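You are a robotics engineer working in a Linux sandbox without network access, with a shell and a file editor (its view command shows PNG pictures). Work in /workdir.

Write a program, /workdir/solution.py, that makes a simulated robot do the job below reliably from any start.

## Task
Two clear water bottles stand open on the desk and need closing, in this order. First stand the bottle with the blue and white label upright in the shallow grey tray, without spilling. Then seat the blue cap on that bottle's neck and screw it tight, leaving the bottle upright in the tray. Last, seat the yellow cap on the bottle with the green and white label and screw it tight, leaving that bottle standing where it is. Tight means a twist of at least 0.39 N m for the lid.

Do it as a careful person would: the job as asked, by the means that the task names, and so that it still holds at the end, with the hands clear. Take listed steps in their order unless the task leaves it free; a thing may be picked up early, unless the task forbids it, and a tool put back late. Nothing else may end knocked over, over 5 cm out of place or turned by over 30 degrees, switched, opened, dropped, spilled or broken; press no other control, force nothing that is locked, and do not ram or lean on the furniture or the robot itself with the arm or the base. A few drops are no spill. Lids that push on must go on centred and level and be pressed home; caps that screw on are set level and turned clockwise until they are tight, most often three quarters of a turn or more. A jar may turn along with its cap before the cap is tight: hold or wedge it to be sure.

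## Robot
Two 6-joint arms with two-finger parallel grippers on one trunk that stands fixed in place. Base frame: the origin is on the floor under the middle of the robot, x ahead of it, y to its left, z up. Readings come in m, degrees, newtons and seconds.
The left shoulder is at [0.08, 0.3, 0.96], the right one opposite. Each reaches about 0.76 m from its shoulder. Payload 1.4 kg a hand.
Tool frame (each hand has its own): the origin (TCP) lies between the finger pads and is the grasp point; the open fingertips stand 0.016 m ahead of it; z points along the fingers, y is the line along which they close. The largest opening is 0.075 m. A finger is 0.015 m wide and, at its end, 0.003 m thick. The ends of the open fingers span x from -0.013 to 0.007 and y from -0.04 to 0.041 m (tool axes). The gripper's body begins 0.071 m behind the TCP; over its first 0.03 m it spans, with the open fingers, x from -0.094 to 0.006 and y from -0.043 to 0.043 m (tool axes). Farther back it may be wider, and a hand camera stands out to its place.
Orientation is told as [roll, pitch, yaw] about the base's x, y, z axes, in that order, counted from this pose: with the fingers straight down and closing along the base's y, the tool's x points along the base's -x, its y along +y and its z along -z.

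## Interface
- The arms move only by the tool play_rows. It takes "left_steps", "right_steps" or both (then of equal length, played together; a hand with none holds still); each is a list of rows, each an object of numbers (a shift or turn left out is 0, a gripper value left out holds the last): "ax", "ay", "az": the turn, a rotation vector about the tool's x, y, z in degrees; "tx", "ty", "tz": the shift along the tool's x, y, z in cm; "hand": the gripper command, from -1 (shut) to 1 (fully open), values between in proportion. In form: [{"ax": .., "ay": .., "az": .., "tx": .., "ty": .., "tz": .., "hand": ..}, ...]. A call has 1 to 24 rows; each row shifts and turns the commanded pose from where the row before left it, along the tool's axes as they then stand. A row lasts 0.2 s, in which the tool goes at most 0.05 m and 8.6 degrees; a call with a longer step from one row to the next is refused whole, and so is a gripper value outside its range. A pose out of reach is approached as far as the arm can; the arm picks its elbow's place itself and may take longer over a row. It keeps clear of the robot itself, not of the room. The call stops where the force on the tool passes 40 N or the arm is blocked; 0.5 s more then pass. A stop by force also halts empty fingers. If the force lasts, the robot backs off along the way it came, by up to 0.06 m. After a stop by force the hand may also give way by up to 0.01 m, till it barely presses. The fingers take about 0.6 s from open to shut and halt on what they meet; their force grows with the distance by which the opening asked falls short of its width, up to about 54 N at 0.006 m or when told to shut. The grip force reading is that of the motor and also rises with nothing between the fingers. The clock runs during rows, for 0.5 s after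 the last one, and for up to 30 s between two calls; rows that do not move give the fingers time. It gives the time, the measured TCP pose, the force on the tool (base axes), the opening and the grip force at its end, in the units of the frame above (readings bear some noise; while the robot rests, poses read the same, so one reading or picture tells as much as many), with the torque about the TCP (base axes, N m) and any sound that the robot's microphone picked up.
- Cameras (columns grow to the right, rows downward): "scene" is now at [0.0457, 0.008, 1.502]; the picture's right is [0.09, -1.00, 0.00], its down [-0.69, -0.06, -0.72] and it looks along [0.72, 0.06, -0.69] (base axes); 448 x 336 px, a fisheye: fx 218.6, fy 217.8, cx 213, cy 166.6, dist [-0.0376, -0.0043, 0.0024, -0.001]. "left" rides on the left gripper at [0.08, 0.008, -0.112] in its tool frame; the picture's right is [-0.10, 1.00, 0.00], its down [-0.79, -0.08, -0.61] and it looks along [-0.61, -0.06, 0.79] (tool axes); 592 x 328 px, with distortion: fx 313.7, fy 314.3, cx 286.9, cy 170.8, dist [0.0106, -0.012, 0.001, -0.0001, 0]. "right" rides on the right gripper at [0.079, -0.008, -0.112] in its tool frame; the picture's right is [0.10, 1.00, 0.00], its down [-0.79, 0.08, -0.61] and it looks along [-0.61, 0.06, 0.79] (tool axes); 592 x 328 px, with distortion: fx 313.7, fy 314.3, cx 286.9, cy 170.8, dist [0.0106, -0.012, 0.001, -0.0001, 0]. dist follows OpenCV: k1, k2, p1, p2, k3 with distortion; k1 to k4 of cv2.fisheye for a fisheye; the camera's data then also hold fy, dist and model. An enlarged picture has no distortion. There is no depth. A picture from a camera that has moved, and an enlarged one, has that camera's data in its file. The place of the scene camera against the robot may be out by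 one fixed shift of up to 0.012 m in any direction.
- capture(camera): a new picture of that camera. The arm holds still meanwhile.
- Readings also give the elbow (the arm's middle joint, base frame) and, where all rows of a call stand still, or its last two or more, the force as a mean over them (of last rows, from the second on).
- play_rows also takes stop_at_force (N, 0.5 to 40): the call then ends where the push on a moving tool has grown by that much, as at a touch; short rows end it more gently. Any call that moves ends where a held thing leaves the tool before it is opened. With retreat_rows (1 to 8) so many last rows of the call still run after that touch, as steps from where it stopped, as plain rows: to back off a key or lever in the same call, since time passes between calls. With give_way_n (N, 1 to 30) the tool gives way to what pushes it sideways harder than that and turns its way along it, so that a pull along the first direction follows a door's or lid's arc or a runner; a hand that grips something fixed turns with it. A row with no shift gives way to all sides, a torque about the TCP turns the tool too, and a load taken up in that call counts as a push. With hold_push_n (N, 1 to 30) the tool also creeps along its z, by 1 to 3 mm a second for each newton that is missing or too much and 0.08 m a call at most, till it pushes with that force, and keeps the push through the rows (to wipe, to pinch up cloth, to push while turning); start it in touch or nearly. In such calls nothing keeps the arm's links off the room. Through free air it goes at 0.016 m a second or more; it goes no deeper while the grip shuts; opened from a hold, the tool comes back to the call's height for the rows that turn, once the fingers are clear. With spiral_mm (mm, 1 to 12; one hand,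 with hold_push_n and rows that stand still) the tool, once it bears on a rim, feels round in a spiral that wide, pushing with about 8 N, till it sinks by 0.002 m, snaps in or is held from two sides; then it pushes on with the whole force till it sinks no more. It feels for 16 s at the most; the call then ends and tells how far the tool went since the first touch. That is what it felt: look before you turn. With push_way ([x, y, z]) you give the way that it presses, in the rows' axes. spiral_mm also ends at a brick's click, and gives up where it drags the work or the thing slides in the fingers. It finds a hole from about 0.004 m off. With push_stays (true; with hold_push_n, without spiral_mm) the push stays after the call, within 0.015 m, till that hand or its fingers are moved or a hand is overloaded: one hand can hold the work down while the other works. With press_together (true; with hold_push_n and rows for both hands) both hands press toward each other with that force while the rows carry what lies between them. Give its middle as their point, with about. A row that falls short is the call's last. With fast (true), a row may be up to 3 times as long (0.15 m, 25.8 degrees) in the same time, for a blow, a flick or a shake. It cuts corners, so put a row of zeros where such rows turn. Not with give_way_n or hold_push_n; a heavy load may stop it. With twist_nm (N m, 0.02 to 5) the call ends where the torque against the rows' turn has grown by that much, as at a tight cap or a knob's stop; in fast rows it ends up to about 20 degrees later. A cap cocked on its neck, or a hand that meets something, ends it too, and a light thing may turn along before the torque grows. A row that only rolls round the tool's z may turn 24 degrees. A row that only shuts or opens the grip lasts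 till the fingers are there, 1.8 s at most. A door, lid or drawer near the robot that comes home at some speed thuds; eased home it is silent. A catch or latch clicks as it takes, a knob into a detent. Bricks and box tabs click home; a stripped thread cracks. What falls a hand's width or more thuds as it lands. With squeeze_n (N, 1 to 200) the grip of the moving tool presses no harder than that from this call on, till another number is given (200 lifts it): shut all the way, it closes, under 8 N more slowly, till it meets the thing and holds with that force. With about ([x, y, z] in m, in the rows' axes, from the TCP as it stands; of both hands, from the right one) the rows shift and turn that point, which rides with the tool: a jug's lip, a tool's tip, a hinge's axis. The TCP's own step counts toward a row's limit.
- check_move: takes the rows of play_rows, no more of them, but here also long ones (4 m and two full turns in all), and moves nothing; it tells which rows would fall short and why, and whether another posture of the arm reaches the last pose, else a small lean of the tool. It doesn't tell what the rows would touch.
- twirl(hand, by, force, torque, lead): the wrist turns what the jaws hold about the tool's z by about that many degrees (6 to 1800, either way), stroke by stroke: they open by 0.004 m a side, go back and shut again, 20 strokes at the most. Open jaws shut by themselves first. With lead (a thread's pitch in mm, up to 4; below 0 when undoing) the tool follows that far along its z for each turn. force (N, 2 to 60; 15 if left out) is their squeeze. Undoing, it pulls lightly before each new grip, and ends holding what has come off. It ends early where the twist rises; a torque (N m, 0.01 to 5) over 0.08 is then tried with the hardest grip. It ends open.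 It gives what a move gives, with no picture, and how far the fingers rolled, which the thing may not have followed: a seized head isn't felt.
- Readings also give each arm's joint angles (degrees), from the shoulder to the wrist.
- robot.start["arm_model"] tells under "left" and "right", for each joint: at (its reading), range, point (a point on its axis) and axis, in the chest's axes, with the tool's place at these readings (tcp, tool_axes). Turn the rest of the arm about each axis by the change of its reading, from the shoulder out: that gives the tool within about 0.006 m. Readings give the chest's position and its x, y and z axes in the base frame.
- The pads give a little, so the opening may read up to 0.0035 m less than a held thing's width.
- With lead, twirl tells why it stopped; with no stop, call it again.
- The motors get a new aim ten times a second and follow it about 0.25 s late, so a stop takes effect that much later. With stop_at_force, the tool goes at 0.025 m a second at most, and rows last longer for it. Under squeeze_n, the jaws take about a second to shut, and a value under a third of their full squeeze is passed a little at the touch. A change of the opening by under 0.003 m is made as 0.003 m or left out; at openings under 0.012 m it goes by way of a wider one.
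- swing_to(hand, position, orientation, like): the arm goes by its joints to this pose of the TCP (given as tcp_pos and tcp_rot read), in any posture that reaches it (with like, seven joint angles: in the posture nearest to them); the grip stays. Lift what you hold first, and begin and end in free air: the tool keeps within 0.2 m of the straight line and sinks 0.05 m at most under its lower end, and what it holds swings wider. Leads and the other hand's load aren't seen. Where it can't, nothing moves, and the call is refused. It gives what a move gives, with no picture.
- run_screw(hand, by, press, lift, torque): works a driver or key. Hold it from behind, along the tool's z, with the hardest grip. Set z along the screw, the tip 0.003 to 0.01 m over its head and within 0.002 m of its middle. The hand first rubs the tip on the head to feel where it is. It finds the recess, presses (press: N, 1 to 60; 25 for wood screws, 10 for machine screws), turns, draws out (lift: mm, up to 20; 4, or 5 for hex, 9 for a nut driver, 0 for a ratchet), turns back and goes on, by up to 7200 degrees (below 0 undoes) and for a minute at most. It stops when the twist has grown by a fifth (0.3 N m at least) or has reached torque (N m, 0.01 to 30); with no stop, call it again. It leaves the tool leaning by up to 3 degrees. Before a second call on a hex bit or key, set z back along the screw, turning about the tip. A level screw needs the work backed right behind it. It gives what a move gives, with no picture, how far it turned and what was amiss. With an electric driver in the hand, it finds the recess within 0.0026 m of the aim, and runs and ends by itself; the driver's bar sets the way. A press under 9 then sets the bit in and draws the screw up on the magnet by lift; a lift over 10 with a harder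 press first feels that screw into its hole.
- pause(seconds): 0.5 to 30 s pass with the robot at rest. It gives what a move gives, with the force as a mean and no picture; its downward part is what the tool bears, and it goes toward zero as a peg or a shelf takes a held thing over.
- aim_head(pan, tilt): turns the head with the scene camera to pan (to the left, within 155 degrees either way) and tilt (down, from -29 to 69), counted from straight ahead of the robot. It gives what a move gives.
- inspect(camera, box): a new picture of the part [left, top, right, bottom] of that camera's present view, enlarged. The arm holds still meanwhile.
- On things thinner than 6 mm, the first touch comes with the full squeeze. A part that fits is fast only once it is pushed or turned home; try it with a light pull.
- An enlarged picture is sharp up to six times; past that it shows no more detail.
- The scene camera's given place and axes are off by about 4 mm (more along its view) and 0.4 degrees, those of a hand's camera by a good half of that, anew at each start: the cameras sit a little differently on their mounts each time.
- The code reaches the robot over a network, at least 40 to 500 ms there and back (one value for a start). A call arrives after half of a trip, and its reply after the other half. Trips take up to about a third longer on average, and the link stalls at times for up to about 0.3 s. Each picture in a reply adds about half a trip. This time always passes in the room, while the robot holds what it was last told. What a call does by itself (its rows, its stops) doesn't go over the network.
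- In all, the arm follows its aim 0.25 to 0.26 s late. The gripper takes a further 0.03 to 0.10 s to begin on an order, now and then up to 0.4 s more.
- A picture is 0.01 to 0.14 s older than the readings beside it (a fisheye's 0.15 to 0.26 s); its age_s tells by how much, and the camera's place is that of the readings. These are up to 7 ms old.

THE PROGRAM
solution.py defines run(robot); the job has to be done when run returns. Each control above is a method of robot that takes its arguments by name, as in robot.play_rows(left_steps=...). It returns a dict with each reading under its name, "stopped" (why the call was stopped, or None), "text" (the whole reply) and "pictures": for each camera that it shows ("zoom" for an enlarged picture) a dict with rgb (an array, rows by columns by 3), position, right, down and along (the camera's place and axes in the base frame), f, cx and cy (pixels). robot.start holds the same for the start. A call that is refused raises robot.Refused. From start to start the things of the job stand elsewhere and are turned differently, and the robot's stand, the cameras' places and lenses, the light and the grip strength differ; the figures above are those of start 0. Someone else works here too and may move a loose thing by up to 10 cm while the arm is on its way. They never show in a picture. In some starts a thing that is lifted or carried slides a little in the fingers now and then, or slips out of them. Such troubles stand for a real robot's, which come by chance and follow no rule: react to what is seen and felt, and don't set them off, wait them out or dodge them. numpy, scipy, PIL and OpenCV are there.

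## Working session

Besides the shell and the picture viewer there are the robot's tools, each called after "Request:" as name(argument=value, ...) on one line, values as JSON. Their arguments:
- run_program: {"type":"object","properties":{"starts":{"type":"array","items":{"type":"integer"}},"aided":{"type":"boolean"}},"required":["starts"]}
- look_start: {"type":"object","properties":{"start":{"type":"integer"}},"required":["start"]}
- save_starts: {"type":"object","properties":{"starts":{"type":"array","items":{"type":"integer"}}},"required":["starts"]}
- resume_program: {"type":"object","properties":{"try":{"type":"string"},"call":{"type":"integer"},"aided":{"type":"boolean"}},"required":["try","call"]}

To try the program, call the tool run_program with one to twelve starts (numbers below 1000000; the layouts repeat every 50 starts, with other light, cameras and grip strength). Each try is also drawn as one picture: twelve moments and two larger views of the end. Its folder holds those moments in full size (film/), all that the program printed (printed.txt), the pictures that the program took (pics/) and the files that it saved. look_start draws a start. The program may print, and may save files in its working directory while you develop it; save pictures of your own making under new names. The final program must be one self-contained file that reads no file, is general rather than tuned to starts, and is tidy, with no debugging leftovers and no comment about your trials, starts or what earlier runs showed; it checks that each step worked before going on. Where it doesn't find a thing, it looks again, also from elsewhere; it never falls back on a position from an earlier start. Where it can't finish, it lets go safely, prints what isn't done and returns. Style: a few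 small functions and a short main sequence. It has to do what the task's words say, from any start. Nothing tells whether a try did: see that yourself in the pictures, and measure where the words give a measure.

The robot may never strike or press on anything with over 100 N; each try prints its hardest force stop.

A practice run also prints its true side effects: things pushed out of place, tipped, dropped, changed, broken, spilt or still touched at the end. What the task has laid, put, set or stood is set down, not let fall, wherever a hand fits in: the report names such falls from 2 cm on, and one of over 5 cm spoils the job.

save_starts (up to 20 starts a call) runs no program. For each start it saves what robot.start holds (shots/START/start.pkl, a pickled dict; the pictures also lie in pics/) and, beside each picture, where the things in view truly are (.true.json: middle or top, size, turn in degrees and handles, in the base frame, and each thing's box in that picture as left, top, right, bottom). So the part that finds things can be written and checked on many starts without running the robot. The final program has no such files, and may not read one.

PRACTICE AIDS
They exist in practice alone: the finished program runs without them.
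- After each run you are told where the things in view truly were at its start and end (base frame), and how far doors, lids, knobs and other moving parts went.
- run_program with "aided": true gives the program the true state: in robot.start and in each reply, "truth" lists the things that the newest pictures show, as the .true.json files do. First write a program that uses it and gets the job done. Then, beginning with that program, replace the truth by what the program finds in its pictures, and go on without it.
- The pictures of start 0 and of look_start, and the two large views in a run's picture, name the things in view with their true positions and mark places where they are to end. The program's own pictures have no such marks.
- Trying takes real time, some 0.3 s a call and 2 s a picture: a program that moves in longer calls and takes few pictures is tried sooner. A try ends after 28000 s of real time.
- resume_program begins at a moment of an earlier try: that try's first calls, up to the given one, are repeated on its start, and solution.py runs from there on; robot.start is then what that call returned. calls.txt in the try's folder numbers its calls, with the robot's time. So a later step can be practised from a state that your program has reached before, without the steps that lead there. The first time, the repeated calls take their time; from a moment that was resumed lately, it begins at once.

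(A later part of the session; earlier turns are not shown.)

```bash
cd /workdir; cat src/a_geom.py src/b_arm.py src/c_see.py
```

```text
"""Stands the blue bottle in the tray, then screws the caps onto the blue and the green bottle.

One hand steadies a bottle while the other, leaning outwards for reach, turns the cap about the
neck in short strokes. The scene camera finds the things; the hand cameras guide the last stretch.
"""
from contextlib import suppress
from functools import partial
from itertools import product

import cv2
import numpy as np
from scipy.ndimage import map_coordinates
from scipy.spatial.transform import Rotation

UP = np.array([0.0, 0.0, 1.0])
FINGERS_DOWN = np.diag([-1.0, 1.0, -1.0])

# Sizes of the things (m); heights on a bottle count from its foot.
DESK = 0.76
BOTTLE_R = 0.032
LABEL_Z, LABEL_H, STRIPE = 0.0895, 0.0475, 0.0018
RING_Z, RING_H, RING_R, RING_TOP_R = 0.2015, 0.0037, 0.015, 0.0137
CAP_R, CAP_EDGE, CAP_H = 0.0152, 0.0008, 0.0124
TRAY_L, TRAY_W, TRAY_H, TRAY_FLOOR = 0.15, 0.08, 0.012, 0.003
CAP_OF = {'blue': 'blue', 'green': 'yellow'}  # by the colour of the label


class Trouble(Exception):
    """A step did not work out."""


# ---------------------------------------------------------------- geometry

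def turn(vector):
    return Rotation.from_rotvec(vector).as_matrix()


def turn_of(matrix):
    return Rotation.from_matrix(matrix).as_rotvec()


def unit(v):
    return v / np.linalg.norm(v, axis=-1, keepdims=True)


def tool_axes(heading, lean):
    """Axes of a hand whose fingers lean from straight down towards a heading (degrees)."""
    return Rotation.from_euler('ZY', [heading, -lean], degrees=True).as_matrix() @ FINGERS_DOWN


def level(heading):
    return np.array([np.cos(np.radians(heading)), np.sin(np.radians(heading)), 0.0])


def between(a, b, step=0.02, angle=5.0):
    """Poses along the straight way from pose a to pose b, without a."""
    spin = turn_of(b[1] @ a[1].T)
    n = int(max(np.linalg.norm(b[0] - a[0]) / step, np.degrees(np.linalg.norm(spin)) / angle)) + 1
    return [(a[0] + (b[0] - a[0]) * k / n, turn(spin * k / n) @ a[1]) for k in range(1, n + 1)]


def swung(pose, centre, degrees):
    """The pose turned about the upright line through centre."""
    spin = turn(np.radians(degrees) * UP)
    return centre + spin @ (pose[0] - centre), spin @ pose[1]


def shifted(pose, shift):
    return pose[0] + shift, pose[1]


# ---------------------------------------------------------------- arm model

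BASE = {'left': np.array([0.06, 0.3, 0.96]), 'right': np.array([0.06, -0.3, 0.96])}
OTHER = {'left': 'right', 'right': 'left'}
SHOULDER, UPPER, FORE, FORE_BEND, WRIST, HAND, CRANK = 0.02, 0.264, 0.2523, 13.76, 0.0737, 0.167, 0.043
LOWEST = np.array([-100.0, -80.0, FORE_BEND, -88.0, -88.0, -118.0])
HIGHEST = np.array([100.0, 118.0, 165.0, 88.0, 88.0, 118.0])
# Balls (x, y, z, radius in the tool frame) that cover the hand with its camera, and one shut finger.
HAND_BALLS = np.array([(-0.043, 0, z, 0.036) for z in (-0.167, -0.135, -0.105)]
                      + [(x, y, -0.084, 0.021) for x in (-0.076, -0.044, -0.012) for y in (-0.025, 0.025)]
                      + [(-0.088, 0, -0.115, 0.024), (0.012, 0, -0.12, 0.012), (0.045, 0, -0.12, 0.012),
                         (0.087, 0, -0.12, 0.02)])
FINGER_BALLS = np.array([(x, 0.025, -0.068, 0.017) for x in (-0.068, -0.04, -0.01)]
                        + [(-0.045, 0.012, -0.044, 0.016), (-0.014, 0.014, -0.042, 0.016),
                           (-0.015, 0.006, -0.018, 0.013), (-0.002, 0.002, 0.006, 0.008)])
BEAM_X, BEAM_Z, BEAM_R = 0.06, 0.82, 0.098  # a cylinder along y that covers the robot's own body
WIDE, NARROW = 0.075, 0.046  # openings for a bottle and for a cap
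TIGHTEST = -0.005  # the least clearance that will do, since the balls are a little larger than what they cover
HOPELESS = -0.5  # a merit below this will not do
BERTH = 0.1  # nearer to an obstacle than this, a way is worth a detour
LIFTS = np.array([(0, -shoulder, elbow, 0, 0, 0) for shoulder, elbow in
                  ((0, 0), (15, 0), (30, 0), (45, 0), (20, 20), (40, 20), (0, -20), (20, -20))])


def joints_for(side, poses):
    """Joint angles (heading, shoulder, elbow, wrist pitch, wrist yaw, roll) per pose; a straight elbow out of reach."""
    p, axes = np.array([a for a, _ in poses]), np.array([a for _, a in poses])
    wrist = p - HAND * axes[:, :, 2] - CRANK * axes[:, :, 0] - BASE[side]
    heading = np.arctan2(wrist[:, 1], wrist[:, 0])
    local = turn(-heading[:, None] * UP) @ axes
    pitch = np.arctan2(local[:, 0, 2], local[:, 2, 2]) % (2 * np.pi)
    yaw = np.arcsin(np.clip(local[:, 1, 2], -1, 1))
    rest = Rotation.from_euler('YX', np.c_[pitch, -yaw]).inv().as_matrix() @ local
    out = np.hypot(wrist[:, 0], wrist[:, 1]) - SHOULDER - WRIST * np.sin(pitch)
    high = wrist[:, 2] - WRIST * np.cos(pitch)
    cosine = (out ** 2 + high ** 2 - UPPER ** 2 - FORE ** 2) / (2 * UPPER * FORE)
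    bend = np.arccos(np.clip(cosine, -1, 1))
    shoulder = np.arctan2(out, high) - np.arctan2(FORE * np.sin(bend), UPPER + FORE * np.cos(bend))
    elbow = bend + np.radians(FORE_BEND)
    roll = np.arctan2(rest[:, 1, 0], rest[:, 0, 0])
    return np.degrees(np.c_[heading, shoulder, elbow, pitch - shoulder - elbow, yaw, roll])


def skeleton(side, joints):
    """Per row of joint angles: the points from shoulder to hand root, the wrist motor, and the tool's pose."""
    heading, shoulder, elbow, pitch, yaw, roll = np.radians(np.atleast_2d(joints)).T
    out = np.c_[np.cos(heading), np.sin(heading), 0 * heading]

    def link(angle):
        return np.sin(angle)[:, None] * out + np.cos(angle)[:, None] * UP

    total = shoulder + elbow + pitch
    links = [BASE[side] + SHOULDER * out, UPPER * link(shoulder),
             FORE * link(shoulder + elbow - np.radians(FORE_BEND)), WRIST * link(total)]
    points = np.cumsum(links, axis=0)
    axes = Rotation.from_euler('ZYX', np.c_[heading, total, -yaw]).as_matrix() @ turn(roll[:, None] * UP)
    motor = points[3] + 0.06 * link(total - np.pi / 2)
    return points, motor, points[3] + HAND * axes[:, :, 2] + CRANK * axes[:, :, 0], axes


def poses_of(side, joints):
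    return list(zip(*skeleton(side, joints)[2:]))


def arm_balls(side, joints, opening):
    """Balls (x, y, z, radius) that cover the arm, per row of joint angles."""
    points, motor, p, axes = skeleton(side, joints)
    links = [points[i] + t * (points[i + 1] - points[i]) for i in (0, 1) for t in (0.2, 0.4, 0.6, 0.8, 1)]
    finger = FINGER_BALLS + [0, opening / 2, 0, 0]
    shape = np.vstack([HAND_BALLS, finger, finger * [1, -1, 1, 1]])
    hand = p[:, None] + shape[:, :3] @ axes.transpose(0, 2, 1)
    centres = np.concatenate([np.stack(links + [motor], axis=1), hand], axis=1)
    radii = np.r_[np.full(len(links) + 1, 0.045), shape[:, 3]]
    return np.dstack([centres, np.broadcast_to(radii, centres.shape[:2])])


def bottle_balls(foot):
    shape = [(z, 0.034) for z in np.arange(0.02, 0.15, 0.025)] + [(0.175, 0.024), (0.2, 0.02)]
    return np.array([[*(foot + z * UP), r] for z, r in shape])


def gap(balls, obstacles):
    """Least distance between each row's balls and the obstacle balls."""
    d = np.linalg.norm(balls[:, :, None, :3] - obstacles[:, :3], axis=-1)
    return (d - balls[:, :, None, 3] - obstacles[:, 3]).min(axis=(1, 2))


def within_limits(joints, margin=2.0):
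    return np.clip(joints, LOWEST + margin, HIGHEST - margin)


def slack(joints):
    """Degrees left to the nearest joint limit, per row; those of the stretched elbow count for less."""
    return np.minimum((joints - LOWEST) / [1, 1, 3.5, 1, 1, 1], HIGHEST - joints).min(axis=1)


def room(side, joints, opening, obstacles):
    """Clearance of the arm per row of joint angles; it shrinks fast near the desk and the robot's body."""
    balls = arm_balls(side, joints, opening)
    x, _, z, radius = balls.T
    desk = (z - radius)[radius[:, 0] > 0.015].min(axis=0) - DESK - 0.012
    body = (np.hypot(x - BEAM_X, z - BEAM_Z) - radius)[5:].min(axis=0) - BEAM_R
    return np.min([gap(balls, obstacles), 10 * desk, 3 * body], axis=0)


def bearing(side, point):
    return np.degrees(np.arctan2(*(point - BASE[side])[1::-1]))


def merit(side, poses, opening, obstacles):
    """How good a run of poses is: its clearance up to a comfortable one, less for nearness to joint limits."""
    joints = joints_for(side, poses)
    spare, clearance = slack(joints).min(), room(side, joints, opening, obstacles).min()
    return min(clearance, 0.04) - 0.002 * max(0.0, 12 - spare) - (spare < 1 or clearance < TIGHTEST)


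def joint_line(corners):
    rows = [np.linspace(a, b, int(np.max(np.abs(b - a) * [1.5, 1.5, 1.2, 1, 1, 1]) / 4.5) + 2)[1:]
            for a, b in zip(corners, corners[1:])]
    return np.vstack(rows)


def route(side, start, goal, opening, obstacles):
    """Joint angles from start to goal, with the arm lifted at either end as far as a wide berth is worth it."""
    def cost(way):
        return np.sum(1 + (BERTH / (np.maximum(room(side, way, opening, obstacles), 0) + 0.01)) ** 3)

    way = min((joint_line(within_limits([start, start + first, goal + last, goal]))
               for first in LIFTS for last in LIFTS), key=cost)
    rooms = room(side, np.vstack([start, way]), opening, obstacles)
    log('  route', side, len(way), mm([rooms[0], rooms.min(), rooms[-1]]))
    if rooms.min() < min(0.02, rooms[0] - 0.005, rooms[-1] - 0.005):
        raise Trouble(f'the {side} arm has no clear way')
    return way


# ---------------------------------------------------------------- seeing

COARSE, MEDIUM = (0.003, 0.0015, 0.0008), (0.002, 0.0012, 0.0008)  # how far off an edge the three rounds of a fit look
FINE, FINEST = (0.002, 0.001, 0.0004), (0.001, 0.0007, 0.0004)
FINGER_INNER = [(0.004, 0.0373, 0.0135), (-0.005, 0.0374, 0.0135), (-0.023, 0.0367, -0.0145)]
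FINGER_OUTER = [(0.008, 0.0403, 0.0085), (0.008, 0.0438, -0.0125), (0.008, 0.055, -0.0405)]


def camera_pose(picture):
    axes = np.array([picture[k] for k in ('right', 'down', 'along')], float).T
    return np.array(picture['position'], float), Rotation.from_matrix(axes).as_matrix()


class View:
    """An undistorted picture with its camera, as maps of how blue, yellow, green, white or dark grey it is."""

    def __init__(self, picture):
        self.position, self.axes = camera_pose(picture)
        self.f, self.centre = picture['f'], np.array([picture['cx'], picture['cy']])
        r, g, b = cv2.split(cv2.GaussianBlur(picture['rgb'].astype(np.float32), (0, 0), 0.7))
        total = r + g + b + 80
        self.maps = {'blue': 5 * np.maximum(b - r, 0) / total,
                     'yellow': 5.5 * np.maximum(np.minimum(r, g) - b, 0) / total,
                     'green': 10 * np.maximum(g - np.maximum(r, b), 0) / total,
                     'white': 1.5 * np.log(np.minimum(np.minimum(r, g), b) + 30),
                     'grey': 8 * (b - r) / total - np.log(r + 30)}

    def pixels(self, points):
        p = (points - self.position) @ self.axes
        return self.centre + self.f * p[..., :2] / np.maximum(p[..., 2:], 1e-3)

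    def sample(self, tone, points):
        return map_coordinates(self.maps[tone], np.moveaxis(self.pixels(points), -1, 0)[::-1], order=1, cval=np.nan)

    def facing(self, places, ups):
        """For each place, axes (rows) that point towards the camera, sideways and up."""
        side = unit(np.cross(ups, self.position - places))
        return np.stack([np.cross(side, ups), side, np.broadcast_to(ups, side.shape)], axis=1)

    def match(self, shape, places, axes):
        """Per place and edge of the shape: how well the picture shows that edge there (-1 to 1)."""
        edges = [self.sample(tone, places[:, None] + a @ axes) - self.sample(tone, places[:, None] + b @ axes)
                 for tone, a, b in shape]
        return np.column_stack([np.tanh(np.nan_to_num(edge)).mean(axis=1) for edge in edges])

    def box(self, place, depth, width, height):
        """Half edges of a box round a place: along the line of sight, across it and upwards."""
        along = unit(place - self.position)
        side = unit(np.cross(along, UP))
        return np.array([depth * along, width * side, height * np.cross(side, along)])


# A shape is a list of edges (tone, points just inside, points just outside), `reach` off the true edge.
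# Round shapes are told in the axes that face the camera.

def arc(radius, height, first=-65, last=65, count=12):
    a = np.radians(np.linspace(first, last, count))
    return np.c_[radius * np.cos(a), radius * np.sin(a), np.full(count, height)]


def flanks(radius, low, high):
    return np.vstack([arc(radius, z, -84, 84, 2) for z in np.linspace(low, high, 4)])


def cap_shape(tone, reach):
    top, side, r = CAP_H / 2, CAP_H / 2 - 0.003, CAP_R - CAP_EDGE
    return [(tone, arc(r - reach, reach - top), arc(r + reach, -reach - top)),
            (tone, arc(r - reach, top - reach, 120, 240), arc(r + reach, top + reach, 120, 240)),
            (tone, flanks(CAP_R - reach, -side, side), flanks(CAP_R + reach, -side, side))]


def ring_shape(tone, reach):
    inward, top = min(reach, RING_H / 2), RING_H / 2
    return [(tone, arc(RING_R - inward / 2, inward - top), arc(RING_R + reach / 2, -reach - top)),
            (tone, arc(RING_TOP_R + inward / 2, top - inward), arc(RING_TOP_R - reach / 2, top + reach)),
            (tone, flanks(RING_R - inward, -top / 2, top / 2), flanks(RING_R + reach, -top / 2, top / 2))]


def label_shape(tone, reach, side=0):
    """The whole label, or only its left (-1) or right (1) half."""
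    low, high = -LABEL_H / 2, LABEL_H / 2
    edges = [(tone, arc(BOTTLE_R, low + reach), arc(BOTTLE_R, low - reach)),
             ('white', arc(BOTTLE_R, high - reach), arc(BOTTLE_R, high + min(reach, STRIPE / 2))),
             ('white', flanks(BOTTLE_R - reach, -0.008, 0.012), flanks(BOTTLE_R + reach, -0.008, 0.012))]
    return [(colour, a[side * a[:, 1] >= 0], b[side * b[:, 1] >= 0]) for colour, a, b in edges]


def near_label_shape(tone, reach):
    """The label from close by. Its lower and upper edge count double: its flanks may fade into the background."""
    lower, upper, pale = label_shape(tone, reach)
    band = 0.001 - LABEL_H / 2, 0.013 - LABEL_H / 2
    coloured = tone, flanks(BOTTLE_R - 0.001 - reach, *band), flanks(BOTTLE_R + reach, *band)
    return 2 * [lower, upper] + [pale, coloured]


def bottle_shape(label, reach, side=0):
    """The label, which is its middle, and the ring below the neck."""
    rise = (RING_Z - LABEL_Z) * UP
    ring = ring_shape(CAP_OF[label], reach)
    return label_shape(label, reach, side) + [(tone, a + rise, b + rise) for tone, a, b in (ring[0], ring[2])]


def tray_shape(towards, reach):
    """The tray's outline in its own axes: the foot of the walls that face towards the camera, the top of the others."""
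    edges = []
    for out, along in (([1, 0, 0], [0, 1, 0]), ([0, 1, 0], [1, 0, 0])):
        half = np.array([TRAY_L, TRAY_W, 0]) / 2
        for way in np.array([out, np.negative(out)]):
            line = way * half + np.linspace(-0.8, 0.8, 12)[:, None] * half * along
            line[:, 2] = 0 if towards @ way > 0 else TRAY_H
            edges.append(('grey', line - reach * way, line + reach * way))
    return edges


def finger_shape(reach):
    """The outline of the open fingers as the hand's camera sees it, in the tool frame."""
    edges = []
    for corners, out in ((FINGER_INNER, -1), (FINGER_OUTER, 1)):
        line = np.vstack([np.linspace(a, b, 6) for a, b in zip(corners, corners[1:])])
        off = np.array([0, out * reach, 0])
        edges += [('white', (line + off) * [1, side, 1], (line - off) * [1, side, 1]) for side in (-1, 1)]
    return edges


def support(edges):
    """One score per row of edge qualities, which prefers all edges fairly seen to a few well seen."""
    return np.sqrt(np.maximum(edges + 0.03, 0)).mean(axis=1)


# Per kind of round thing: its shape, the radius that a picture of it takes in, how finely it is fitted,
# how its edges are scored and the least quality that counts as seeing it.
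KINDS = {'cap': (cap_shape, 0.022, FINE, support, 0.35),
         'cap at hand': (cap_shape, 0.022, FINEST, support, 0.22),
         'ring': (ring_shape, 0.022, FINE, support, 0.35),
         'label': (near_label_shape, 0.05, MEDIUM, partial(np.mean, axis=1), 0.27),
         'bottle': (bottle_shape, 0.1, COARSE, support, 0.2)}


def evolve(score, size, reaches, count=240):
    """The point of the cube ±1 that scores best, by differential evolution with ever finer edges."""
    rng = np.random.default_rng(0)
    crowd = rng.uniform(-1, 1, (12000, size))
    crowd = crowd[np.argsort(-score(crowd, reaches[0]))[:count]]
    for reach, rounds in zip(reaches, (4, 15, 70)):
        scores = score(crowd, reach)
        for _ in range(rounds):
            lead = crowd[rng.choice(np.argsort(-scores)[:count // 3], count)]
            a, b = crowd[rng.integers(count, size=(2, count))]
            young = np.clip(crowd + rng.uniform(0.3, 0.9, (count, 1)) * (lead - crowd + a - b), -1, 1)
            trial = score(young, reach)
            crowd[trial > scores] = young[trial > scores]
            scores = np.maximum(trial, scores)
    return crowd[np.argmax(scores)]


def fit(view, shape, place, box, tilt, reaches, score=support):
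    """Middle, axis and edge qualities of a round shape within a box round a place, tilted by up to `tilt`."""
    def poses(x):
        places = place + x[:, :3] @ box
        return places, view.facing(places, unit(UP + np.radians(tilt) * x[:, 3:] @ np.eye(3)[:2]))

    best = poses(evolve(lambda x, reach: score(view.match(shape(reach), *poses(x))), 5, reaches)[None])
    return best[0][0], best[1][0, 2], view.match(shape(reaches[-1]), *best)[0]


def fit_tray(view, place, axes):
    """Middle, axes (rows) and edge qualities of the tray, from a guess at the first two."""
    def poses(x):
        return place + x * [0.02, 0.02, 0], axes @ turn(0.3 * x[:, 2:] * UP)

    shape = partial(tray_shape, axes @ (view.position - place))
    best = poses(evolve(lambda x, reach: view.match(shape(reach), *poses(x)).mean(axis=1), 3, COARSE)[None])
    return best[0][0], best[1][0], view.match(shape(COARSE[0]), *best)[0]


def mount_error(view, pose):
    """How far a hand's camera truly sits from its given place (tool frame), by where it shows the open fingers."""
    def quality(x, reach):
        return view.match(finger_shape(reach), pose[0] - x @ box, pose[1].T).mean(axis=1)

    box = view.box(pose[0], 0.014, 0.008, 0.008)
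    best = evolve(quality, 3, FINE)
    log('mount', mm(best @ box @ pose[1]), quality(best[None], FINE[-1]).round(2))
    return best @ box @ pose[1] * (quality(best[None], FINE[-1]) > 0.2)
```

```bash
cd /workdir; cat src/d_move.py src/e_rig.py src/f_find.py
```

```text
# ---------------------------------------------------------------- moving

PARK = np.array([12.0, -25.0, 110.0, 55.0, 0.0, 0.0])
STIFFNESS = np.array([80, 80, 100, 10, 10, 10]) / np.degrees(1) ** 2  # N m per square degree
FRICTION = np.array([0.15, 0.6, 0.4, 0.4, 0.3, 0.25])  # degrees by which each joint trails
STRETCHED = FORE_BEND + 15  # an elbow nearer to straight than this makes the reckoned force unsteady


def row(start, end):
    step = np.r_[100 * (end[0] - start[0]) @ start[1], np.degrees(turn_of(start[1].T @ end[1]))]
    return dict(zip(('tx', 'ty', 'tz', 'ax', 'ay', 'az'), step.tolist()))


class Arm:
    """One arm. Its command runs ahead of its aim by what friction and load take from the soft joints,
    and its camera tells how far the hand truly is from where it is read."""

    def __init__(self, rig, side):
        self.rig, self.side = rig, side
        self.settle()
        self.sense, self.trim = np.zeros(6), np.zeros(6)  # per joint: the way it last moved, its learnt lag
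        self.offset, self.skew = np.zeros(3), np.eye(3)
        self.around = None  # what its fingers are round: 'bottle' or 'cap'
        self.cap_from = None  # the colour of the cap that it holds, the place it took it from and its lean there

    def settle(self):
        """Takes the measured pose for the commanded one, as the robot does at a stop."""
        self.command, self.target = self.reading, self.joints
        self.weight = 0.0  # borne by the hand (N); below zero it presses down

    def read(self, name):
        return self.rig.reply[f'{self.side}_{name}']

    @property
    def reading(self):
        axes = Rotation.from_euler('xyz', self.read('tcp_rot'), degrees=True).as_matrix() @ FINGERS_DOWN
        return np.array(self.read('tcp_pos')), axes

    @property
    def joints(self):
        return joints_for(self.side, [self.reading])[0]

    @property
    def pose(self):
        return self.corrected(self.reading)

    @property
    def aim(self):
        return self.corrected(poses_of(self.side, self.target)[0])

    def corrected(self, pose):
        return pose[0] + self.offset, pose[1] @ self.skew

    def point(self, held):
        return self.pose[0] + self.pose[1] @ held

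    def in_hand(self, point):
        return (point - self.pose[0]) @ self.pose[1]

    def joints_at(self, poses):
        """Joint angles for these poses; at a joint's limit or at full stretch the axes give way and the place stays."""
        places, axes = [p - self.offset for p, _ in poses], np.array([a @ self.skew.T for _, a in poses])
        for _ in range(12):
            joints = within_limits(joints_for(self.side, list(zip(places, axes))))
            outwards = np.outer((joints[:, 2] < STRETCHED) * axes[:, 2, 2], [0, 0, 0, 1, 0, 0])
            axes = skeleton(self.side, joints + outwards)[3]
        give(self, poses, places, joints)
        if np.abs(skeleton(self.side, joints)[2] - places).max() > 0.01:
            raise Trouble(f'the {self.side} arm cannot get there')
        return joints

    def send(self, rows, **options):
        self.rig.reply = self.rig.robot.play_rows(**{f'{self.side}_steps': rows}, **options)
        return self.rig.reply['stopped']

    def lead(self, joints, weight):
        """Makes these joint angles the target, and gives those that have to be commanded for it."""
        self.sense = np.clip(self.sense + (joints - self.target) / 0.2, -1, 1)
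        self.target, self.weight = joints, weight
        heights = skeleton(self.side, joints + np.vstack([np.zeros(6), np.eye(6)]))[2][:, 2]
        sag = weight * (heights[1:] - heights[0]) / STIFFNESS
        return within_limits(joints + self.trim + sag + self.sense * FRICTION * (1 + abs(weight) / 12), 0.5)

    def play(self, joints, weight=None, **options):
        """Moves through rows of joint angles while the load changes to `weight`; says if the twist ended it."""
        weights = np.linspace(self.weight, self.weight if weight is None else weight, len(joints) + 1)[1:]
        way = poses_of(self.side, [self.lead(*pair) for pair in zip(joints, weights)])
        way = [pose for a, b in zip([self.command] + way, way) for pose in between(a, b, 0.04, 8)]
        for first in range(0, len(way), 24):
            part = way[first:first + 24]
            stopped = self.send([row(a, b) for a, b in zip([self.command] + part, part)], **options)
            if stopped:
                for arm in self.rig.arms.values():
                    arm.settle()
                if 'torque grew' in stopped:
                    return True
                raise Trouble(f'the {self.side} arm was {stopped.split(";")[0]}')
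            if 'out of reach' in self.rig.reply['text']:
                self.settle()
                raise Trouble(f'the {self.side} arm fell short')
            self.command = part[-1]
        return False

    def go(self, pose, step=0.015):
        self.play(self.joints_at(between(self.aim, pose, step)))

    def shift(self, shift, step=0.015):
        self.go(shifted(self.aim, shift), step)

    def bear(self, weight):
        self.play([self.target] * 6, weight)

    def reach(self, pose, tolerance=0.001):
        """Goes to a pose nearby and trims the joints until the hand is on it."""
        self.go(pose)
        for _ in range(4):
            miss = self.target - self.joints
            log('    reach', mm(self.aim[0] - self.pose[0]), miss.round(1), 'trim', self.trim.round(1))
            if np.linalg.norm(self.aim[0] - self.pose[0]) < tolerance and np.abs(miss).max() < 700 * tolerance:
                return
            self.sense = np.clip(self.sense + miss / 0.5, -1, 1)
            self.trim = np.clip(self.trim + 0.6 * miss, -2, 2)
            self.play([self.target])

    def land(self):
        """Lowers the hand until something holds it up."""
        for _ in range(10):
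            self.shift(-0.004 * UP, 0.002)
            if self.pose[0][2] - self.aim[0][2] > 0.005:
                return
        raise Trouble(f'the {self.side} hand meets nothing')

    def travel(self, goal):
        """Goes to the goal joint angles by a way that keeps clear of the bottles and the other arm."""
        self.trim = np.zeros(6)
        obstacles = self.rig.obstacles(self.side) - [*self.offset, 0]
        self.play(route(self.side, self.target, goal, self.read('gripper_width'), obstacles))

    def park(self, joints=PARK):
        """Goes to joint angles that are told for the left arm, and drops what the camera had corrected."""
        goal = joints * ([1, 1, 1, 1, 1, 1] if self.side == 'left' else [-1, 1, 1, 1, -1, -1])
        if np.abs(goal - self.target).max() > 0.01:
            self.travel(goal)
            p, axes = self.command  # rows are relative, so each stop leaves an error; an absolute move ends it
            angles = Rotation.from_matrix(axes @ FINGERS_DOWN).as_euler('xyz', degrees=True)
            with suppress(self.rig.robot.Refused):
                self.rig.reply = self.rig.robot.swing_to(hand=self.side, position=p.tolist(),
                                                         orientation=angles.tolist(), like=self.read('joint angles'))
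            log('  park miss', (self.target - self.joints).round(1))
        self.offset, self.skew = np.zeros(3), np.eye(3)

    def grip(self, opening, **options):
        """Sets the fingers to an opening (m) and gives the width they reach."""
        self.send([{'hand': float(np.clip(2 * opening / WIDE - 1, -1, 1))}], **options)
        return self.read('gripper_width')

    def see(self, kind, tone, place, doubts, tilt=4):
        """The middle and axis of a thing that should be near a place, as the hand's camera shows them."""
        shape, radius, reaches, score, least = KINDS[kind]
        view = self.rig.look(self.side, place, radius + max(doubts))
        middle, up, quality = fit(view, partial(shape, tone), place, view.box(place, *doubts), tilt, reaches, score)
        log(f'  see {kind} [{LAST["spy"].n}]', mm(middle - place), np.degrees(up[:2]).round(1), quality.round(2), 'tool', mm((middle - self.pose[0]) @ self.pose[1]), 'off', mm(self.offset), np.degrees(turn_of(self.skew)).round(1))
        if quality.mean() < least:
            raise Trouble(f'the {tone} {kind} is not where it was')
        return middle, up

    def align(self, kind, tone, place, doubt, tilt, trust):
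        """Corrects the hand's pose until a thing shows at its place and, as far as its axis is trusted, upright."""
        middle, up = self.see(kind, tone, place, (max(doubt / 2, 0.012), doubt, doubt), tilt)
        (p, axes), righting = self.pose, turn(trust * np.cross(up, UP))
        self.skew = self.skew @ axes.T @ righting @ axes
        self.offset = self.offset + place - p - righting @ (middle - p)
        return np.linalg.norm(middle - place)

    def home_in(self, kind, tone, place, far, near, trust, doubt=0.042):
        """Goes to a thing by a far and a near pose, and corrects the hand's pose from both."""
        self.travel(self.joints_at([far])[0])
        self.align(kind, tone, place, doubt, 9, trust)
        for _ in range(4):
            self.reach(near, 0.0015)
            if self.align(kind, tone, place, 0.012, 4, 0.7 * trust) < 0.007:
                return
        raise Trouble(f'the {self.side} hand cannot make out the {tone} {kind}')


# ---------------------------------------------------------------- the robot and what it knows of the desk

class Rig:
    """The robot with its arms and cameras, where bottles and loose caps were last seen, and which caps are on."""

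    def __init__(self, robot):
        self.robot, self.reply = robot, robot.start
        self.arms = {side: Arm(self, side) for side in BASE}
        self.lenses = dict(robot.start['pictures'])
        self.mounts = {}  # per hand: its camera's place and axes in the tool frame
        for side, arm in self.arms.items():
            view, (p, axes) = View(self.lenses[side]), arm.reading
            self.mounts[side] = (view.position - p) @ axes + mount_error(view, arm.reading), axes.T @ view.axes
        self.feet, self.ups, self.caps, self.capped = {}, {}, {}, set()
        self.setbacks = 0  # tries that the present step has taken

    def unfold(self):
        """Lifts both arms straight up, parks them and turns the head to the desk."""
        for arm in self.arms.values():
            arm.play(joint_line([arm.target, arm.target + [0, -35, 0, 0, 0, 0]]))
            arm.park()
        self.reply = self.robot.aim_head(pan=0, tilt=52)
        self.reply = self.robot.pause(seconds=1.5)
        self.lenses['scene'] = self.robot.capture(camera='scene')['pictures']['scene']
        return True

    def bottles(self, but=None):
        return [bottle_balls(foot) for label, foot in self.feet.items() if label != but]

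    def obstacles(self, side, but=None):
        other = self.arms[OTHER[side]]
        return np.vstack(self.bottles(but) + [arm_balls(other.side, other.joints, other.read('gripper_width'))[0]])

    def choose(self, plans):
        """The plan with the best merit or, after setbacks, some other that is nearly as good."""
        plans = sorted(plans, key=lambda plan: -plan[0])
        least = min(plans[0][0], max(plans[0][0] - 0.005 * self.setbacks, 0.012))
        return plans[int(0.618 * self.setbacks % 1 * sum(plan[0] >= least for plan in plans))]

    def zoom(self, camera, pixel, half):
        size = np.array(self.lenses[camera]['rgb'].shape[1::-1])
        half = np.clip(half, 28, size.min() / 2)
        middle = np.clip(pixel + [self.lenses[camera]['cx'], self.lenses[camera]['cy']], half, size - half)
        box = np.r_[middle - half, middle + half].astype(int).tolist()
        return View(self.robot.inspect(camera=camera, box=box)['pictures']['zoom'])

    def look(self, camera, place, radius):
        """An enlarged picture of all that lies within a radius of a place."""
        f = self.lenses[camera]['f']
        if camera == 'scene':
            position, axes = camera_pose(self.lenses[camera])
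            ray = (place - position) @ axes
            distance = np.linalg.norm(ray)
            return self.zoom(camera, f * np.arccos(ray[2] / distance) * unit(ray[:2]), f * radius / distance)
        arm, (mount, axes) = self.arms[camera], self.mounts[camera]
        ray = (arm.in_hand(place) - mount) @ axes
        view = self.zoom(camera, f * ray[:2] / max(ray[2], 0.01), f * radius / np.linalg.norm(ray))
        view.position, view.axes = arm.point(mount), arm.pose[1] @ arm.reading[1].T @ view.axes
        return view


# ---------------------------------------------------------------- finding things

TILES = np.array([(0.5, y, DESK + 0.04) for y in (-0.3, 0.0, 0.3)])
LOOKOUTS = np.array([(5.0, -5.0, 95.0, 80.0, -25.0, 0.0), (-25.0, 5.0, 85.0, 80.0, 15.0, 0.0)])


def likely_places(views, shape, height, axes=None, count=4):
    """The few places, at a height over the desk, where a shape with these axes, or a round one, fits best."""
    grid = np.stack(np.meshgrid(np.arange(0.26, 0.78, 0.003), np.arange(-0.5, 0.5, 0.003), DESK + height), -1)
    grid = grid.reshape(-1, 3)
    scores = np.zeros(len(grid))
    for view in views:
        shown = np.all(np.abs(view.pixels(grid) / view.maps['blue'].shape[::-1] - 0.5) < 0.5, axis=1)
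        edges = view.match(shape, grid[shown], view.facing(grid[shown], UP) if axes is None else axes)
        scores[shown] = np.maximum(scores[shown], support(edges))
    places = []
    for _ in range(count):
        places.append(grid[np.argmax(scores)])
        scores[np.linalg.norm(grid - places[-1], axis=1) < 0.03] = 0
    return places


def find_bottle(label, rig, camera, views):
    """The foot and the axis of a bottle, or None."""
    for place in likely_places(views, bottle_shape(label, 0.003), LABEL_Z):
        view = rig.look(camera, place + 0.03 * UP, 0.12)
        middle, up, quality = fit(view, partial(bottle_shape, label), place, np.diag([0.02, 0.02, 0]), 6, COARSE)
        log('  find', label, mm(middle), np.degrees(up[:2]).round(1), quality.round(2))
        if np.all(quality > [0.08, 0.15, -1, 0.35, -1]):
            return middle - LABEL_Z * UP, up
    return None


def find_cap(tone, rig, camera, views):
    """The middle of a cap that lies on the desk, or None."""
    for place in likely_places(views, cap_shape(tone, 0.003), CAP_H / 2):
        view = rig.look(camera, place, 0.05)
        middle, _, quality = fit(view, partial(cap_shape, tone), place, np.diag([0.012, 0.012, 0]), 0, COARSE)
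        log('  find cap', tone, mm(middle), quality.round(2))
        if quality.min() > 0.15 and quality.mean() > 0.38:
            return middle
    return None


def find_tray(rig, camera, views):
    """The middle of the tray and its axes (rows, the lengthwise one first), or None."""
    for heading in sorted(range(-75, 91, 15), key=abs):
        guess = turn(np.radians(heading) * UP)
        for place in likely_places(views, tray_shape(guess @ [-1, 1, 0], 0.004), 0, guess, 1):
            middle, axes, quality = fit_tray(rig.look(camera, place, 0.11), place, guess)
            log('  find tray', heading, mm(middle), axes[0].round(3), quality.round(2))
            if np.all(np.sort(quality)[1:] > [0.3, 0.6, 0.6]):
                return middle, axes
    return None


def overview(rig, camera='scene'):
    return [rig.look(camera, place, 0.24) for place in TILES]


def look_from(arm, lookout, finder):
    """Looks for a thing with a hand's camera, which takes its bearings from the nearest bottle."""
    arm.park(lookout)
    for label in sorted(arm.rig.feet, key=lambda name: np.linalg.norm(arm.rig.feet[name] - arm.pose[0]))[:1]:
        with suppress(Trouble):
            arm.align('bottle', label, arm.rig.feet[label] + LABEL_Z * UP, 0.045, 8, 1)
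    found = finder(arm.rig, arm.side, overview(arm.rig, arm.side))
    arm.park()
    return found


def search(rig, views, name, finder):
    """What the finder finds in the head's pictures or, failing that, from the hands' lookouts."""
    found = finder(rig, 'scene', views)
    for lookout in LOOKOUTS:
        for arm in rig.arms.values():
            if found is None:
                found = look_from(arm, lookout, finder)
    if found is None:
        raise Trouble(f'the {name} is not to be seen')
    return found


def survey(rig):
    """Pictures of the desk; notes where the bottles stand and where loose caps show."""
    views = overview(rig)
    rig.feet.clear()
    for label in CAP_OF:
        rig.feet[label], rig.ups[label] = search(rig, views, f'{label} bottle', partial(find_bottle, label))
        cap = None if label in rig.capped else find_cap(CAP_OF[label], rig, 'scene', views)
        if cap is not None:
            rig.caps[CAP_OF[label]] = cap
    return views
```

```bash
cd /workdir; cat src/g_bottle.py src/h_cap.py
```

```text
# ---------------------------------------------------------------- handling a bottle

HOLDS = [(75, 0.1), (80, 0.11), (85, 0.12), (90, 0.13)]  # lean of the hand and height of its grip
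STANDOFF, CARRY_HEIGHT, BOTTLE_WEIGHT = 0.1, 0.024, 4.7
ASKANCE = 45  # degrees between hand and arm, which shorten the bottle's lever on the soft wrist
UPRIGHT = np.cos(np.radians(2.5))
LEG = 4  # poses, a centimetre apart, between two looks at a carried bottle
BESIDE = BOTTLE_R + 0.015  # this far off the tray, a bottle can be set on the desk


def hold_pose(foot, heading, hold, back=0.0):
    return foot + hold[1] * UP - back * level(heading), tool_axes(heading, hold[0])


def coming(foot, heading, hold):
    """The far, the near and the last pose on the way to a hold; only from low holds is the whole label in view."""
    return [hold_pose(foot, heading, HOLDS[0], STANDOFF), hold_pose(foot, heading, min(hold, HOLDS[1]), 0.055),
            hold_pose(foot, heading, hold)]


def hold_options(side, foot, hold, obstacles):
    """Merit and heading of the ways in which a hand can come to a bottle; the less awkward the better."""
    ahead = bearing(side, foot)
    return [(merit(side, coming(foot, ahead + off, hold), WIDE, obstacles)
             - 1e-4 * (abs(off) + 2 * (hold[0] - HOLDS[0][0])), ahead + off) for off in range(-70, 71, 5)]


def grip_bottle(arm, label, heading, hold):
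    """Brings the open hand round a bottle, guided by its camera, and closes it."""
    foot = arm.rig.feet[label]
    far, near, last = coming(foot, heading, hold)
    arm.grip(WIDE)
    arm.home_in('label', label, foot + LABEL_Z * UP, far, near, 0.8, 0.052)
    arm.around = 'bottle'
    arm.reach(last, 0.0015)
    width = arm.grip(0, squeeze_n=45); log('  width', width, 'miss', mm(arm.aim[0] - arm.pose[0]))
    if not 0.052 < width < 0.068:
        raise Trouble(f'the {arm.side} hand missed the {label} bottle')


def release_bottle(arm):
    """Opens the hand and draws it back from the bottle."""
    arm.bear(0)
    arm.grip(WIDE)
    arm.around, (p, axes) = None, arm.aim
    heading = np.degrees(np.arctan2(axes[1, 2], axes[0, 2]))
    arm.go((p - STANDOFF * level(heading), tool_axes(heading, HOLDS[0][0])))


def off_tray(tray, place):
    """How far a place lies outside the tray's edge."""
    middle, axes = tray
    return max(np.abs(axes[:2] @ (place - middle)) - [TRAY_L / 2, TRAY_W / 2])


def carrying(start, goal, headings, hold, bulge):
    """Poses that carry a bottle from one foot place to another, on a way that bulges sideways."""
    side, legs = np.cross(UP, unit(goal - start)), int(np.linalg.norm(goal - start) / (0.01 * LEG)) + 1
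    return [hold_pose(start + t * (goal - start) + bulge * np.sin(np.pi * t) * side + CARRY_HEIGHT * UP,
                      headings[0] + t * (headings[1] - headings[0]), hold)
            for t in np.linspace(0, 1, legs * LEG + 1)]


def askance_hold(side, foot, hold, sense, obstacles, watched=False):
    """Merit and heading of a hold with the wrist bent to one side; a watched bottle must show to the head."""
    ahead, sight = bearing(side, foot), np.degrees(np.arctan2(foot[1], foot[0]))
    return max((score - 4e-4 * (max(0, ASKANCE - sense * (heading - ahead))
                                + watched * max(0, 75 - abs(heading - sight))), heading)
               for score, heading in hold_options(side, foot, hold, obstacles))


def plan_way(rig, start, goal, watched):
    """Merit, side, first heading, hold and poses of the best way to carry the blue bottle from start to goal."""
    plans = []
    for side, hold, sense in product(BASE, HOLDS[:2], (-1, 1)):
        obstacles = rig.obstacles(side, but='blue')
        take, first = askance_hold(side, start, hold, sense, obstacles)
        put, last = askance_hold(side, goal, hold, sense, obstacles, watched)
        for bulge in (0, -0.06, 0.06):
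            way = carrying(start, goal, (first, last), hold, bulge)
            passing = min(np.linalg.norm((p - rig.feet['green'])[:2]) for p, _ in way) - 2 * BOTTLE_R
            moving = min(passing - (passing < 0.01), merit(side, way, WIDE, obstacles))
            scores = [take, put, moving - 0.05 * abs(bulge)]
            plans.append((min(scores) + 0.1 * sum(scores), side, first, hold, way))
    return max(plans, key=lambda plan: plan[0])


def plan_carry(rig, tray):
    """The arm, heading, hold and way that bring the blue bottle to the tray or, if that is awkward, to a stopover."""
    foot = rig.feet['blue']
    plans = [plan_way(rig, foot, tray[0], True)]
    for part, out in product((0.25, 0.375, 0.5), (0, 0.04, 0.08)):
        spot = foot + part * (tray[0] - foot) + [out, 0, 0]
        toll = 0.005 + 0.15 * max(0, spot[0] - foot[0])
        if off_tray(tray, spot) > BESIDE and max(plan[0] for plan in plans) + toll < 0.045:
            score, *first = plan_way(rig, foot, spot, False)
            plans.append((min(score, plan_way(rig, spot, tray[0], True)[0]) - toll, *first))
    score, side, heading, hold, way = max(plans, key=lambda plan: plan[0])
    log('carry plan', round(score, 4), side, round(heading - bearing(side, foot)), round(np.degrees(np.arctan2(*way[-1][1][1::-1, 2])) - bearing(side, way[-1][0])), hold, f'HALF {mm(way[-1][0] - foot)}' * bool(off_tray(tray, way[-1][0]) > 0), mm(way[len(way)//2][0] - (way[0][0] + way[-1][0]) / 2))
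    if score < HOPELESS:
        raise Trouble('there is no room to carry the blue bottle')
    return rig.arms[side], heading, hold, way


def slide(arm, hold):
    """How far the carried bottle has slid down in the fingers, by its label; 0.03 where that or its weight is gone."""
    drops = np.linspace(-0.01, 0.03, 81)
    places = arm.pose[0] + (LABEL_Z - hold[1] - drops)[:, None] * UP
    view = arm.rig.look(arm.side, places[-1], 0.05)
    edge = view.match(label_shape('blue', 0.001)[:1], places, view.facing(places, UP))[:, 0]
    log('  slide', mm(drops[np.argmax(edge)]), edge.max().round(2), 'miss', mm(arm.aim[0] - arm.pose[0]), arm.read('gripper_width'))
    borne = arm.pose[0][2] - arm.aim[0][2] < 0.011
    return drops[np.argmax(edge)] if borne and edge.max() > 0.15 else drops[-1]


def set_down(arm, height):
    """Lowers the bottle until the hand is at this height over the desk, hands its weight over and lets go."""
    arm.shift((DESK + height - 0.002 - arm.aim[0][2]) * UP, 0.003)
    arm.bear(-0.5)
    arm.grip(WIDE)
    arm.bear(0)
    arm.rig.feet['blue'] = np.r_[arm.pose[0][:2], DESK]


def carry(arm, hold, way, tray):
    """Carries the bottle in short legs and gives how far it has slid; if far, it is set down off the tray."""
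    off = np.array([off_tray(tray, p) for p, _ in way])
    clear = np.flatnonzero(off >= min(off.max(), BESIDE))
    for at in range(0, len(way), LEG):
        drop = slide(arm, hold)
        if drop > 0.012:
            nearest = clear[np.argmin(abs(clear - (at - LEG / 2)))]
            arm.go(shifted(way[nearest], (at not in clear) * drop * UP), 0.008)
            set_down(arm, hold[1] + drop)
            raise Trouble('the blue bottle slid in the fingers')
        arm.play(arm.joints_at([shifted(pose, drop * UP) for pose in way[at:at + LEG + 1]]))
    return drop


def centre_over_tray(arm, height, tray):
    """Moves the bottle, held at this height, until the head sees it upright over the tray; says if it does."""
    for _ in range(4):
        label = arm.pose[0] + (LABEL_Z - height) * UP
        view = arm.rig.look('scene', label - 0.02 * UP, 0.15)
        seen, _, edges = fit_tray(view, *tray)
        half = partial(bottle_shape, 'blue', side=view.facing(label[None], UP)[0, 1] @ arm.pose[1][:, 2])
        middle, up, quality = fit(view, half, label, view.box(label, 0.002, 0.025, 0.007), 7, COARSE)
        log('  over: tray', mm(seen - tray[0]), edges.round(2), 'bottle', mm(middle - label), np.degrees(up[:2]).round(1), quality.round(2)); peek2(arm.rig)
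        if np.sort(edges)[2] < 0.5 or np.any(quality < [0.04, 0.08, -1, 0.4, -1]):
            return False
        miss = (seen - middle + LABEL_Z * up) * [1, 1, 0]
        if np.all(np.abs(tray[1][:2] @ miss) < [0.015, 0.003]) and up[2] > 0.998:
            return True
        righting = turn(0.6 * np.cross(up, UP))
        arm.reach((arm.pose[0] + miss + height * (righting @ up - up), righting @ arm.pose[1]), 0.002)
    return False


def stand_in_tray(rig):
    """Stands the blue bottle upright in the tray, unless the head sees that it does so already."""
    views = survey(rig)
    tray = search(rig, views, 'tray', find_tray)
    log('  placed', mm(rig.feet['blue'] - tray[0])); peek2(rig)
    if off_tray(tray, rig.feet['blue']) < 0.006 - BOTTLE_R and rig.ups['blue'][2] > UPRIGHT:
        return True
    arm, heading, hold, way = plan_carry(rig, tray)
    grip_bottle(arm, 'blue', heading, hold)
    arm.bear(BOTTLE_WEIGHT)
    arm.go(way[0], 0.003); peek2(rig, True)
    height = hold[1] + carry(arm, hold, way, tray)
    if off_tray(tray, way[-1][0]) > 0:
        set_down(arm, height)
    elif centre_over_tray(arm, height, tray):
        set_down(arm, height + TRAY_FLOOR); peek2(rig, True)
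    else:
        set_down(arm, hold[1] + carry(arm, hold, way[::-1], tray))
        raise Trouble('the blue bottle and the tray are not where they should be')
    return False


# ---------------------------------------------------------------- handling a cap

LEAN = 35  # of the hand that screws
ABOVE = 0.06


def cap_pose(centre, heading, lean, back=0.0):
    """The pose with the fingertips on the desk round a cap, drawn back along the fingers."""
    axes = tool_axes(heading, lean)
    return centre + 0.011 * (UP - np.sin(np.radians(lean)) * level(heading)) - back * axes[:, 2], axes


def plan_pick(arm, centre, leans):
    """Merit, heading and lean of a roomy way to take a cap."""
    obstacles, ahead = arm.rig.obstacles(arm.side), bearing(arm.side, centre)
    plans = [(merit(arm.side, [cap_pose(centre, ahead + off, lean, back) for back in (0, ABOVE / 2, ABOVE)],
                    NARROW, obstacles) - 1e-4 * abs(off), ahead + off, lean)
             for lean in leans for off in range(-120, 121, 5)]
    return arm.rig.choose(plans)


def holds_cap(arm):
    return abs(arm.read('gripper_width') - 2 * CAP_R) < 0.003


def check_cap_held(arm, tone):
    if not holds_cap(arm):
        raise Trouble(f'the {tone} cap is not in the {arm.side} hand')


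def come_to_cap(arm, tone, centre, heading, lean):
    """Brings the open fingers round a cap, guided by the hand's camera."""
    far, near = (cap_pose(centre, heading, lean, back) for back in (ABOVE, 0.025))
    arm.grip(NARROW)
    arm.home_in('cap', tone, centre, far, near, 0.8)
    arm.around = 'cap'
    arm.reach(cap_pose(centre + 0.005 * UP, heading, lean))


def take_cap(arm, tone, centre, plan):
    """Picks a cap off the desk; gives its middle in the tool frame."""
    score, heading, lean = plan
    log('pick plan', arm.side, round(score, 4), round(heading - bearing(arm.side, centre)), lean)
    if score < HOPELESS:
        raise Trouble(f'there is no room to take the {tone} cap')
    come_to_cap(arm, tone, centre, heading, lean)
    grasp = cap_pose(centre, heading, lean)
    arm.land()
    log('  touch', mm(arm.pose[0] - grasp[0]), mm(arm.aim[0] - arm.pose[0]))
    seen, _ = arm.see('cap at hand', tone, centre, (0, 0.01, 0.01))
    if np.linalg.norm((seen - centre + grasp[0] - arm.pose[0])[:2]) > 0.007:
        raise Trouble(f'the {arm.side} hand missed the {tone} cap')
    held = arm.in_hand(seen)
    arm.grip(0, squeeze_n=200)
    check_cap_held(arm, tone)
    arm.cap_from = tone, centre, lean
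    arm.go(cap_pose(centre, heading, lean, ABOVE), 0.008)
    check_cap_held(arm, tone)
    return held


def put_cap(arm, tone, centre, lean):
    """Lays the cap that was taken with this lean down on the desk."""
    _, heading, _ = plan_pick(arm, centre, [lean])
    above = cap_pose(centre, heading, lean, ABOVE)
    arm.travel(arm.joints_at([above])[0])
    arm.reach(cap_pose(centre, heading, lean, 0.02), 0.002)
    arm.land()
    log('  put', mm(arm.pose[0] - cap_pose(centre, heading, lean)[0]))
    arm.grip(NARROW + 0.01)
    arm.around, arm.cap_from, arm.rig.caps[tone] = None, None, centre
    arm.go(above)


def free_spots(rig):
    """Places for a cap on the strip of desk between the two bottles."""
    first, second = rig.feet.values()
    spots = [spot + [ahead, 0, CAP_H / 2] for spot in np.linspace(first, second, 11) for ahead in (0, 0.05)]
    return [spot for spot in spots if min(np.linalg.norm(spot - first), np.linalg.norm(spot - second)) > 0.09]


def fetch_cap(driver, tone, views):
    """Takes a cap with the lean for screwing; where there is no room for that, it is first moved into the open."""
    rig = driver.rig
    centre = rig.caps.pop(tone) if tone in rig.caps else search(rig, views, f'{tone} cap', partial(find_cap, tone))
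    direct = plan_pick(driver, centre, [LEAN])[0]
    if direct < 0.012:
        plan, side = max((plan_pick(arm, centre, range(-30, 41, 10)), arm.side) for arm in rig.arms.values())
        if plan[0] > direct + 0.005:
            arm, lean = rig.arms[side], plan[2]
            spot = max(free_spots(rig), default=centre,
                       key=lambda spot: plan_pick(arm, spot, [lean])[0] + plan_pick(driver, spot, [LEAN])[0])
            take_cap(arm, tone, centre, plan)
            put_cap(arm, tone, spot, lean)
            arm.park()
            centre = rig.caps.pop(tone)
    return take_cap(driver, tone, centre, plan_pick(driver, centre, [LEAN]))
```

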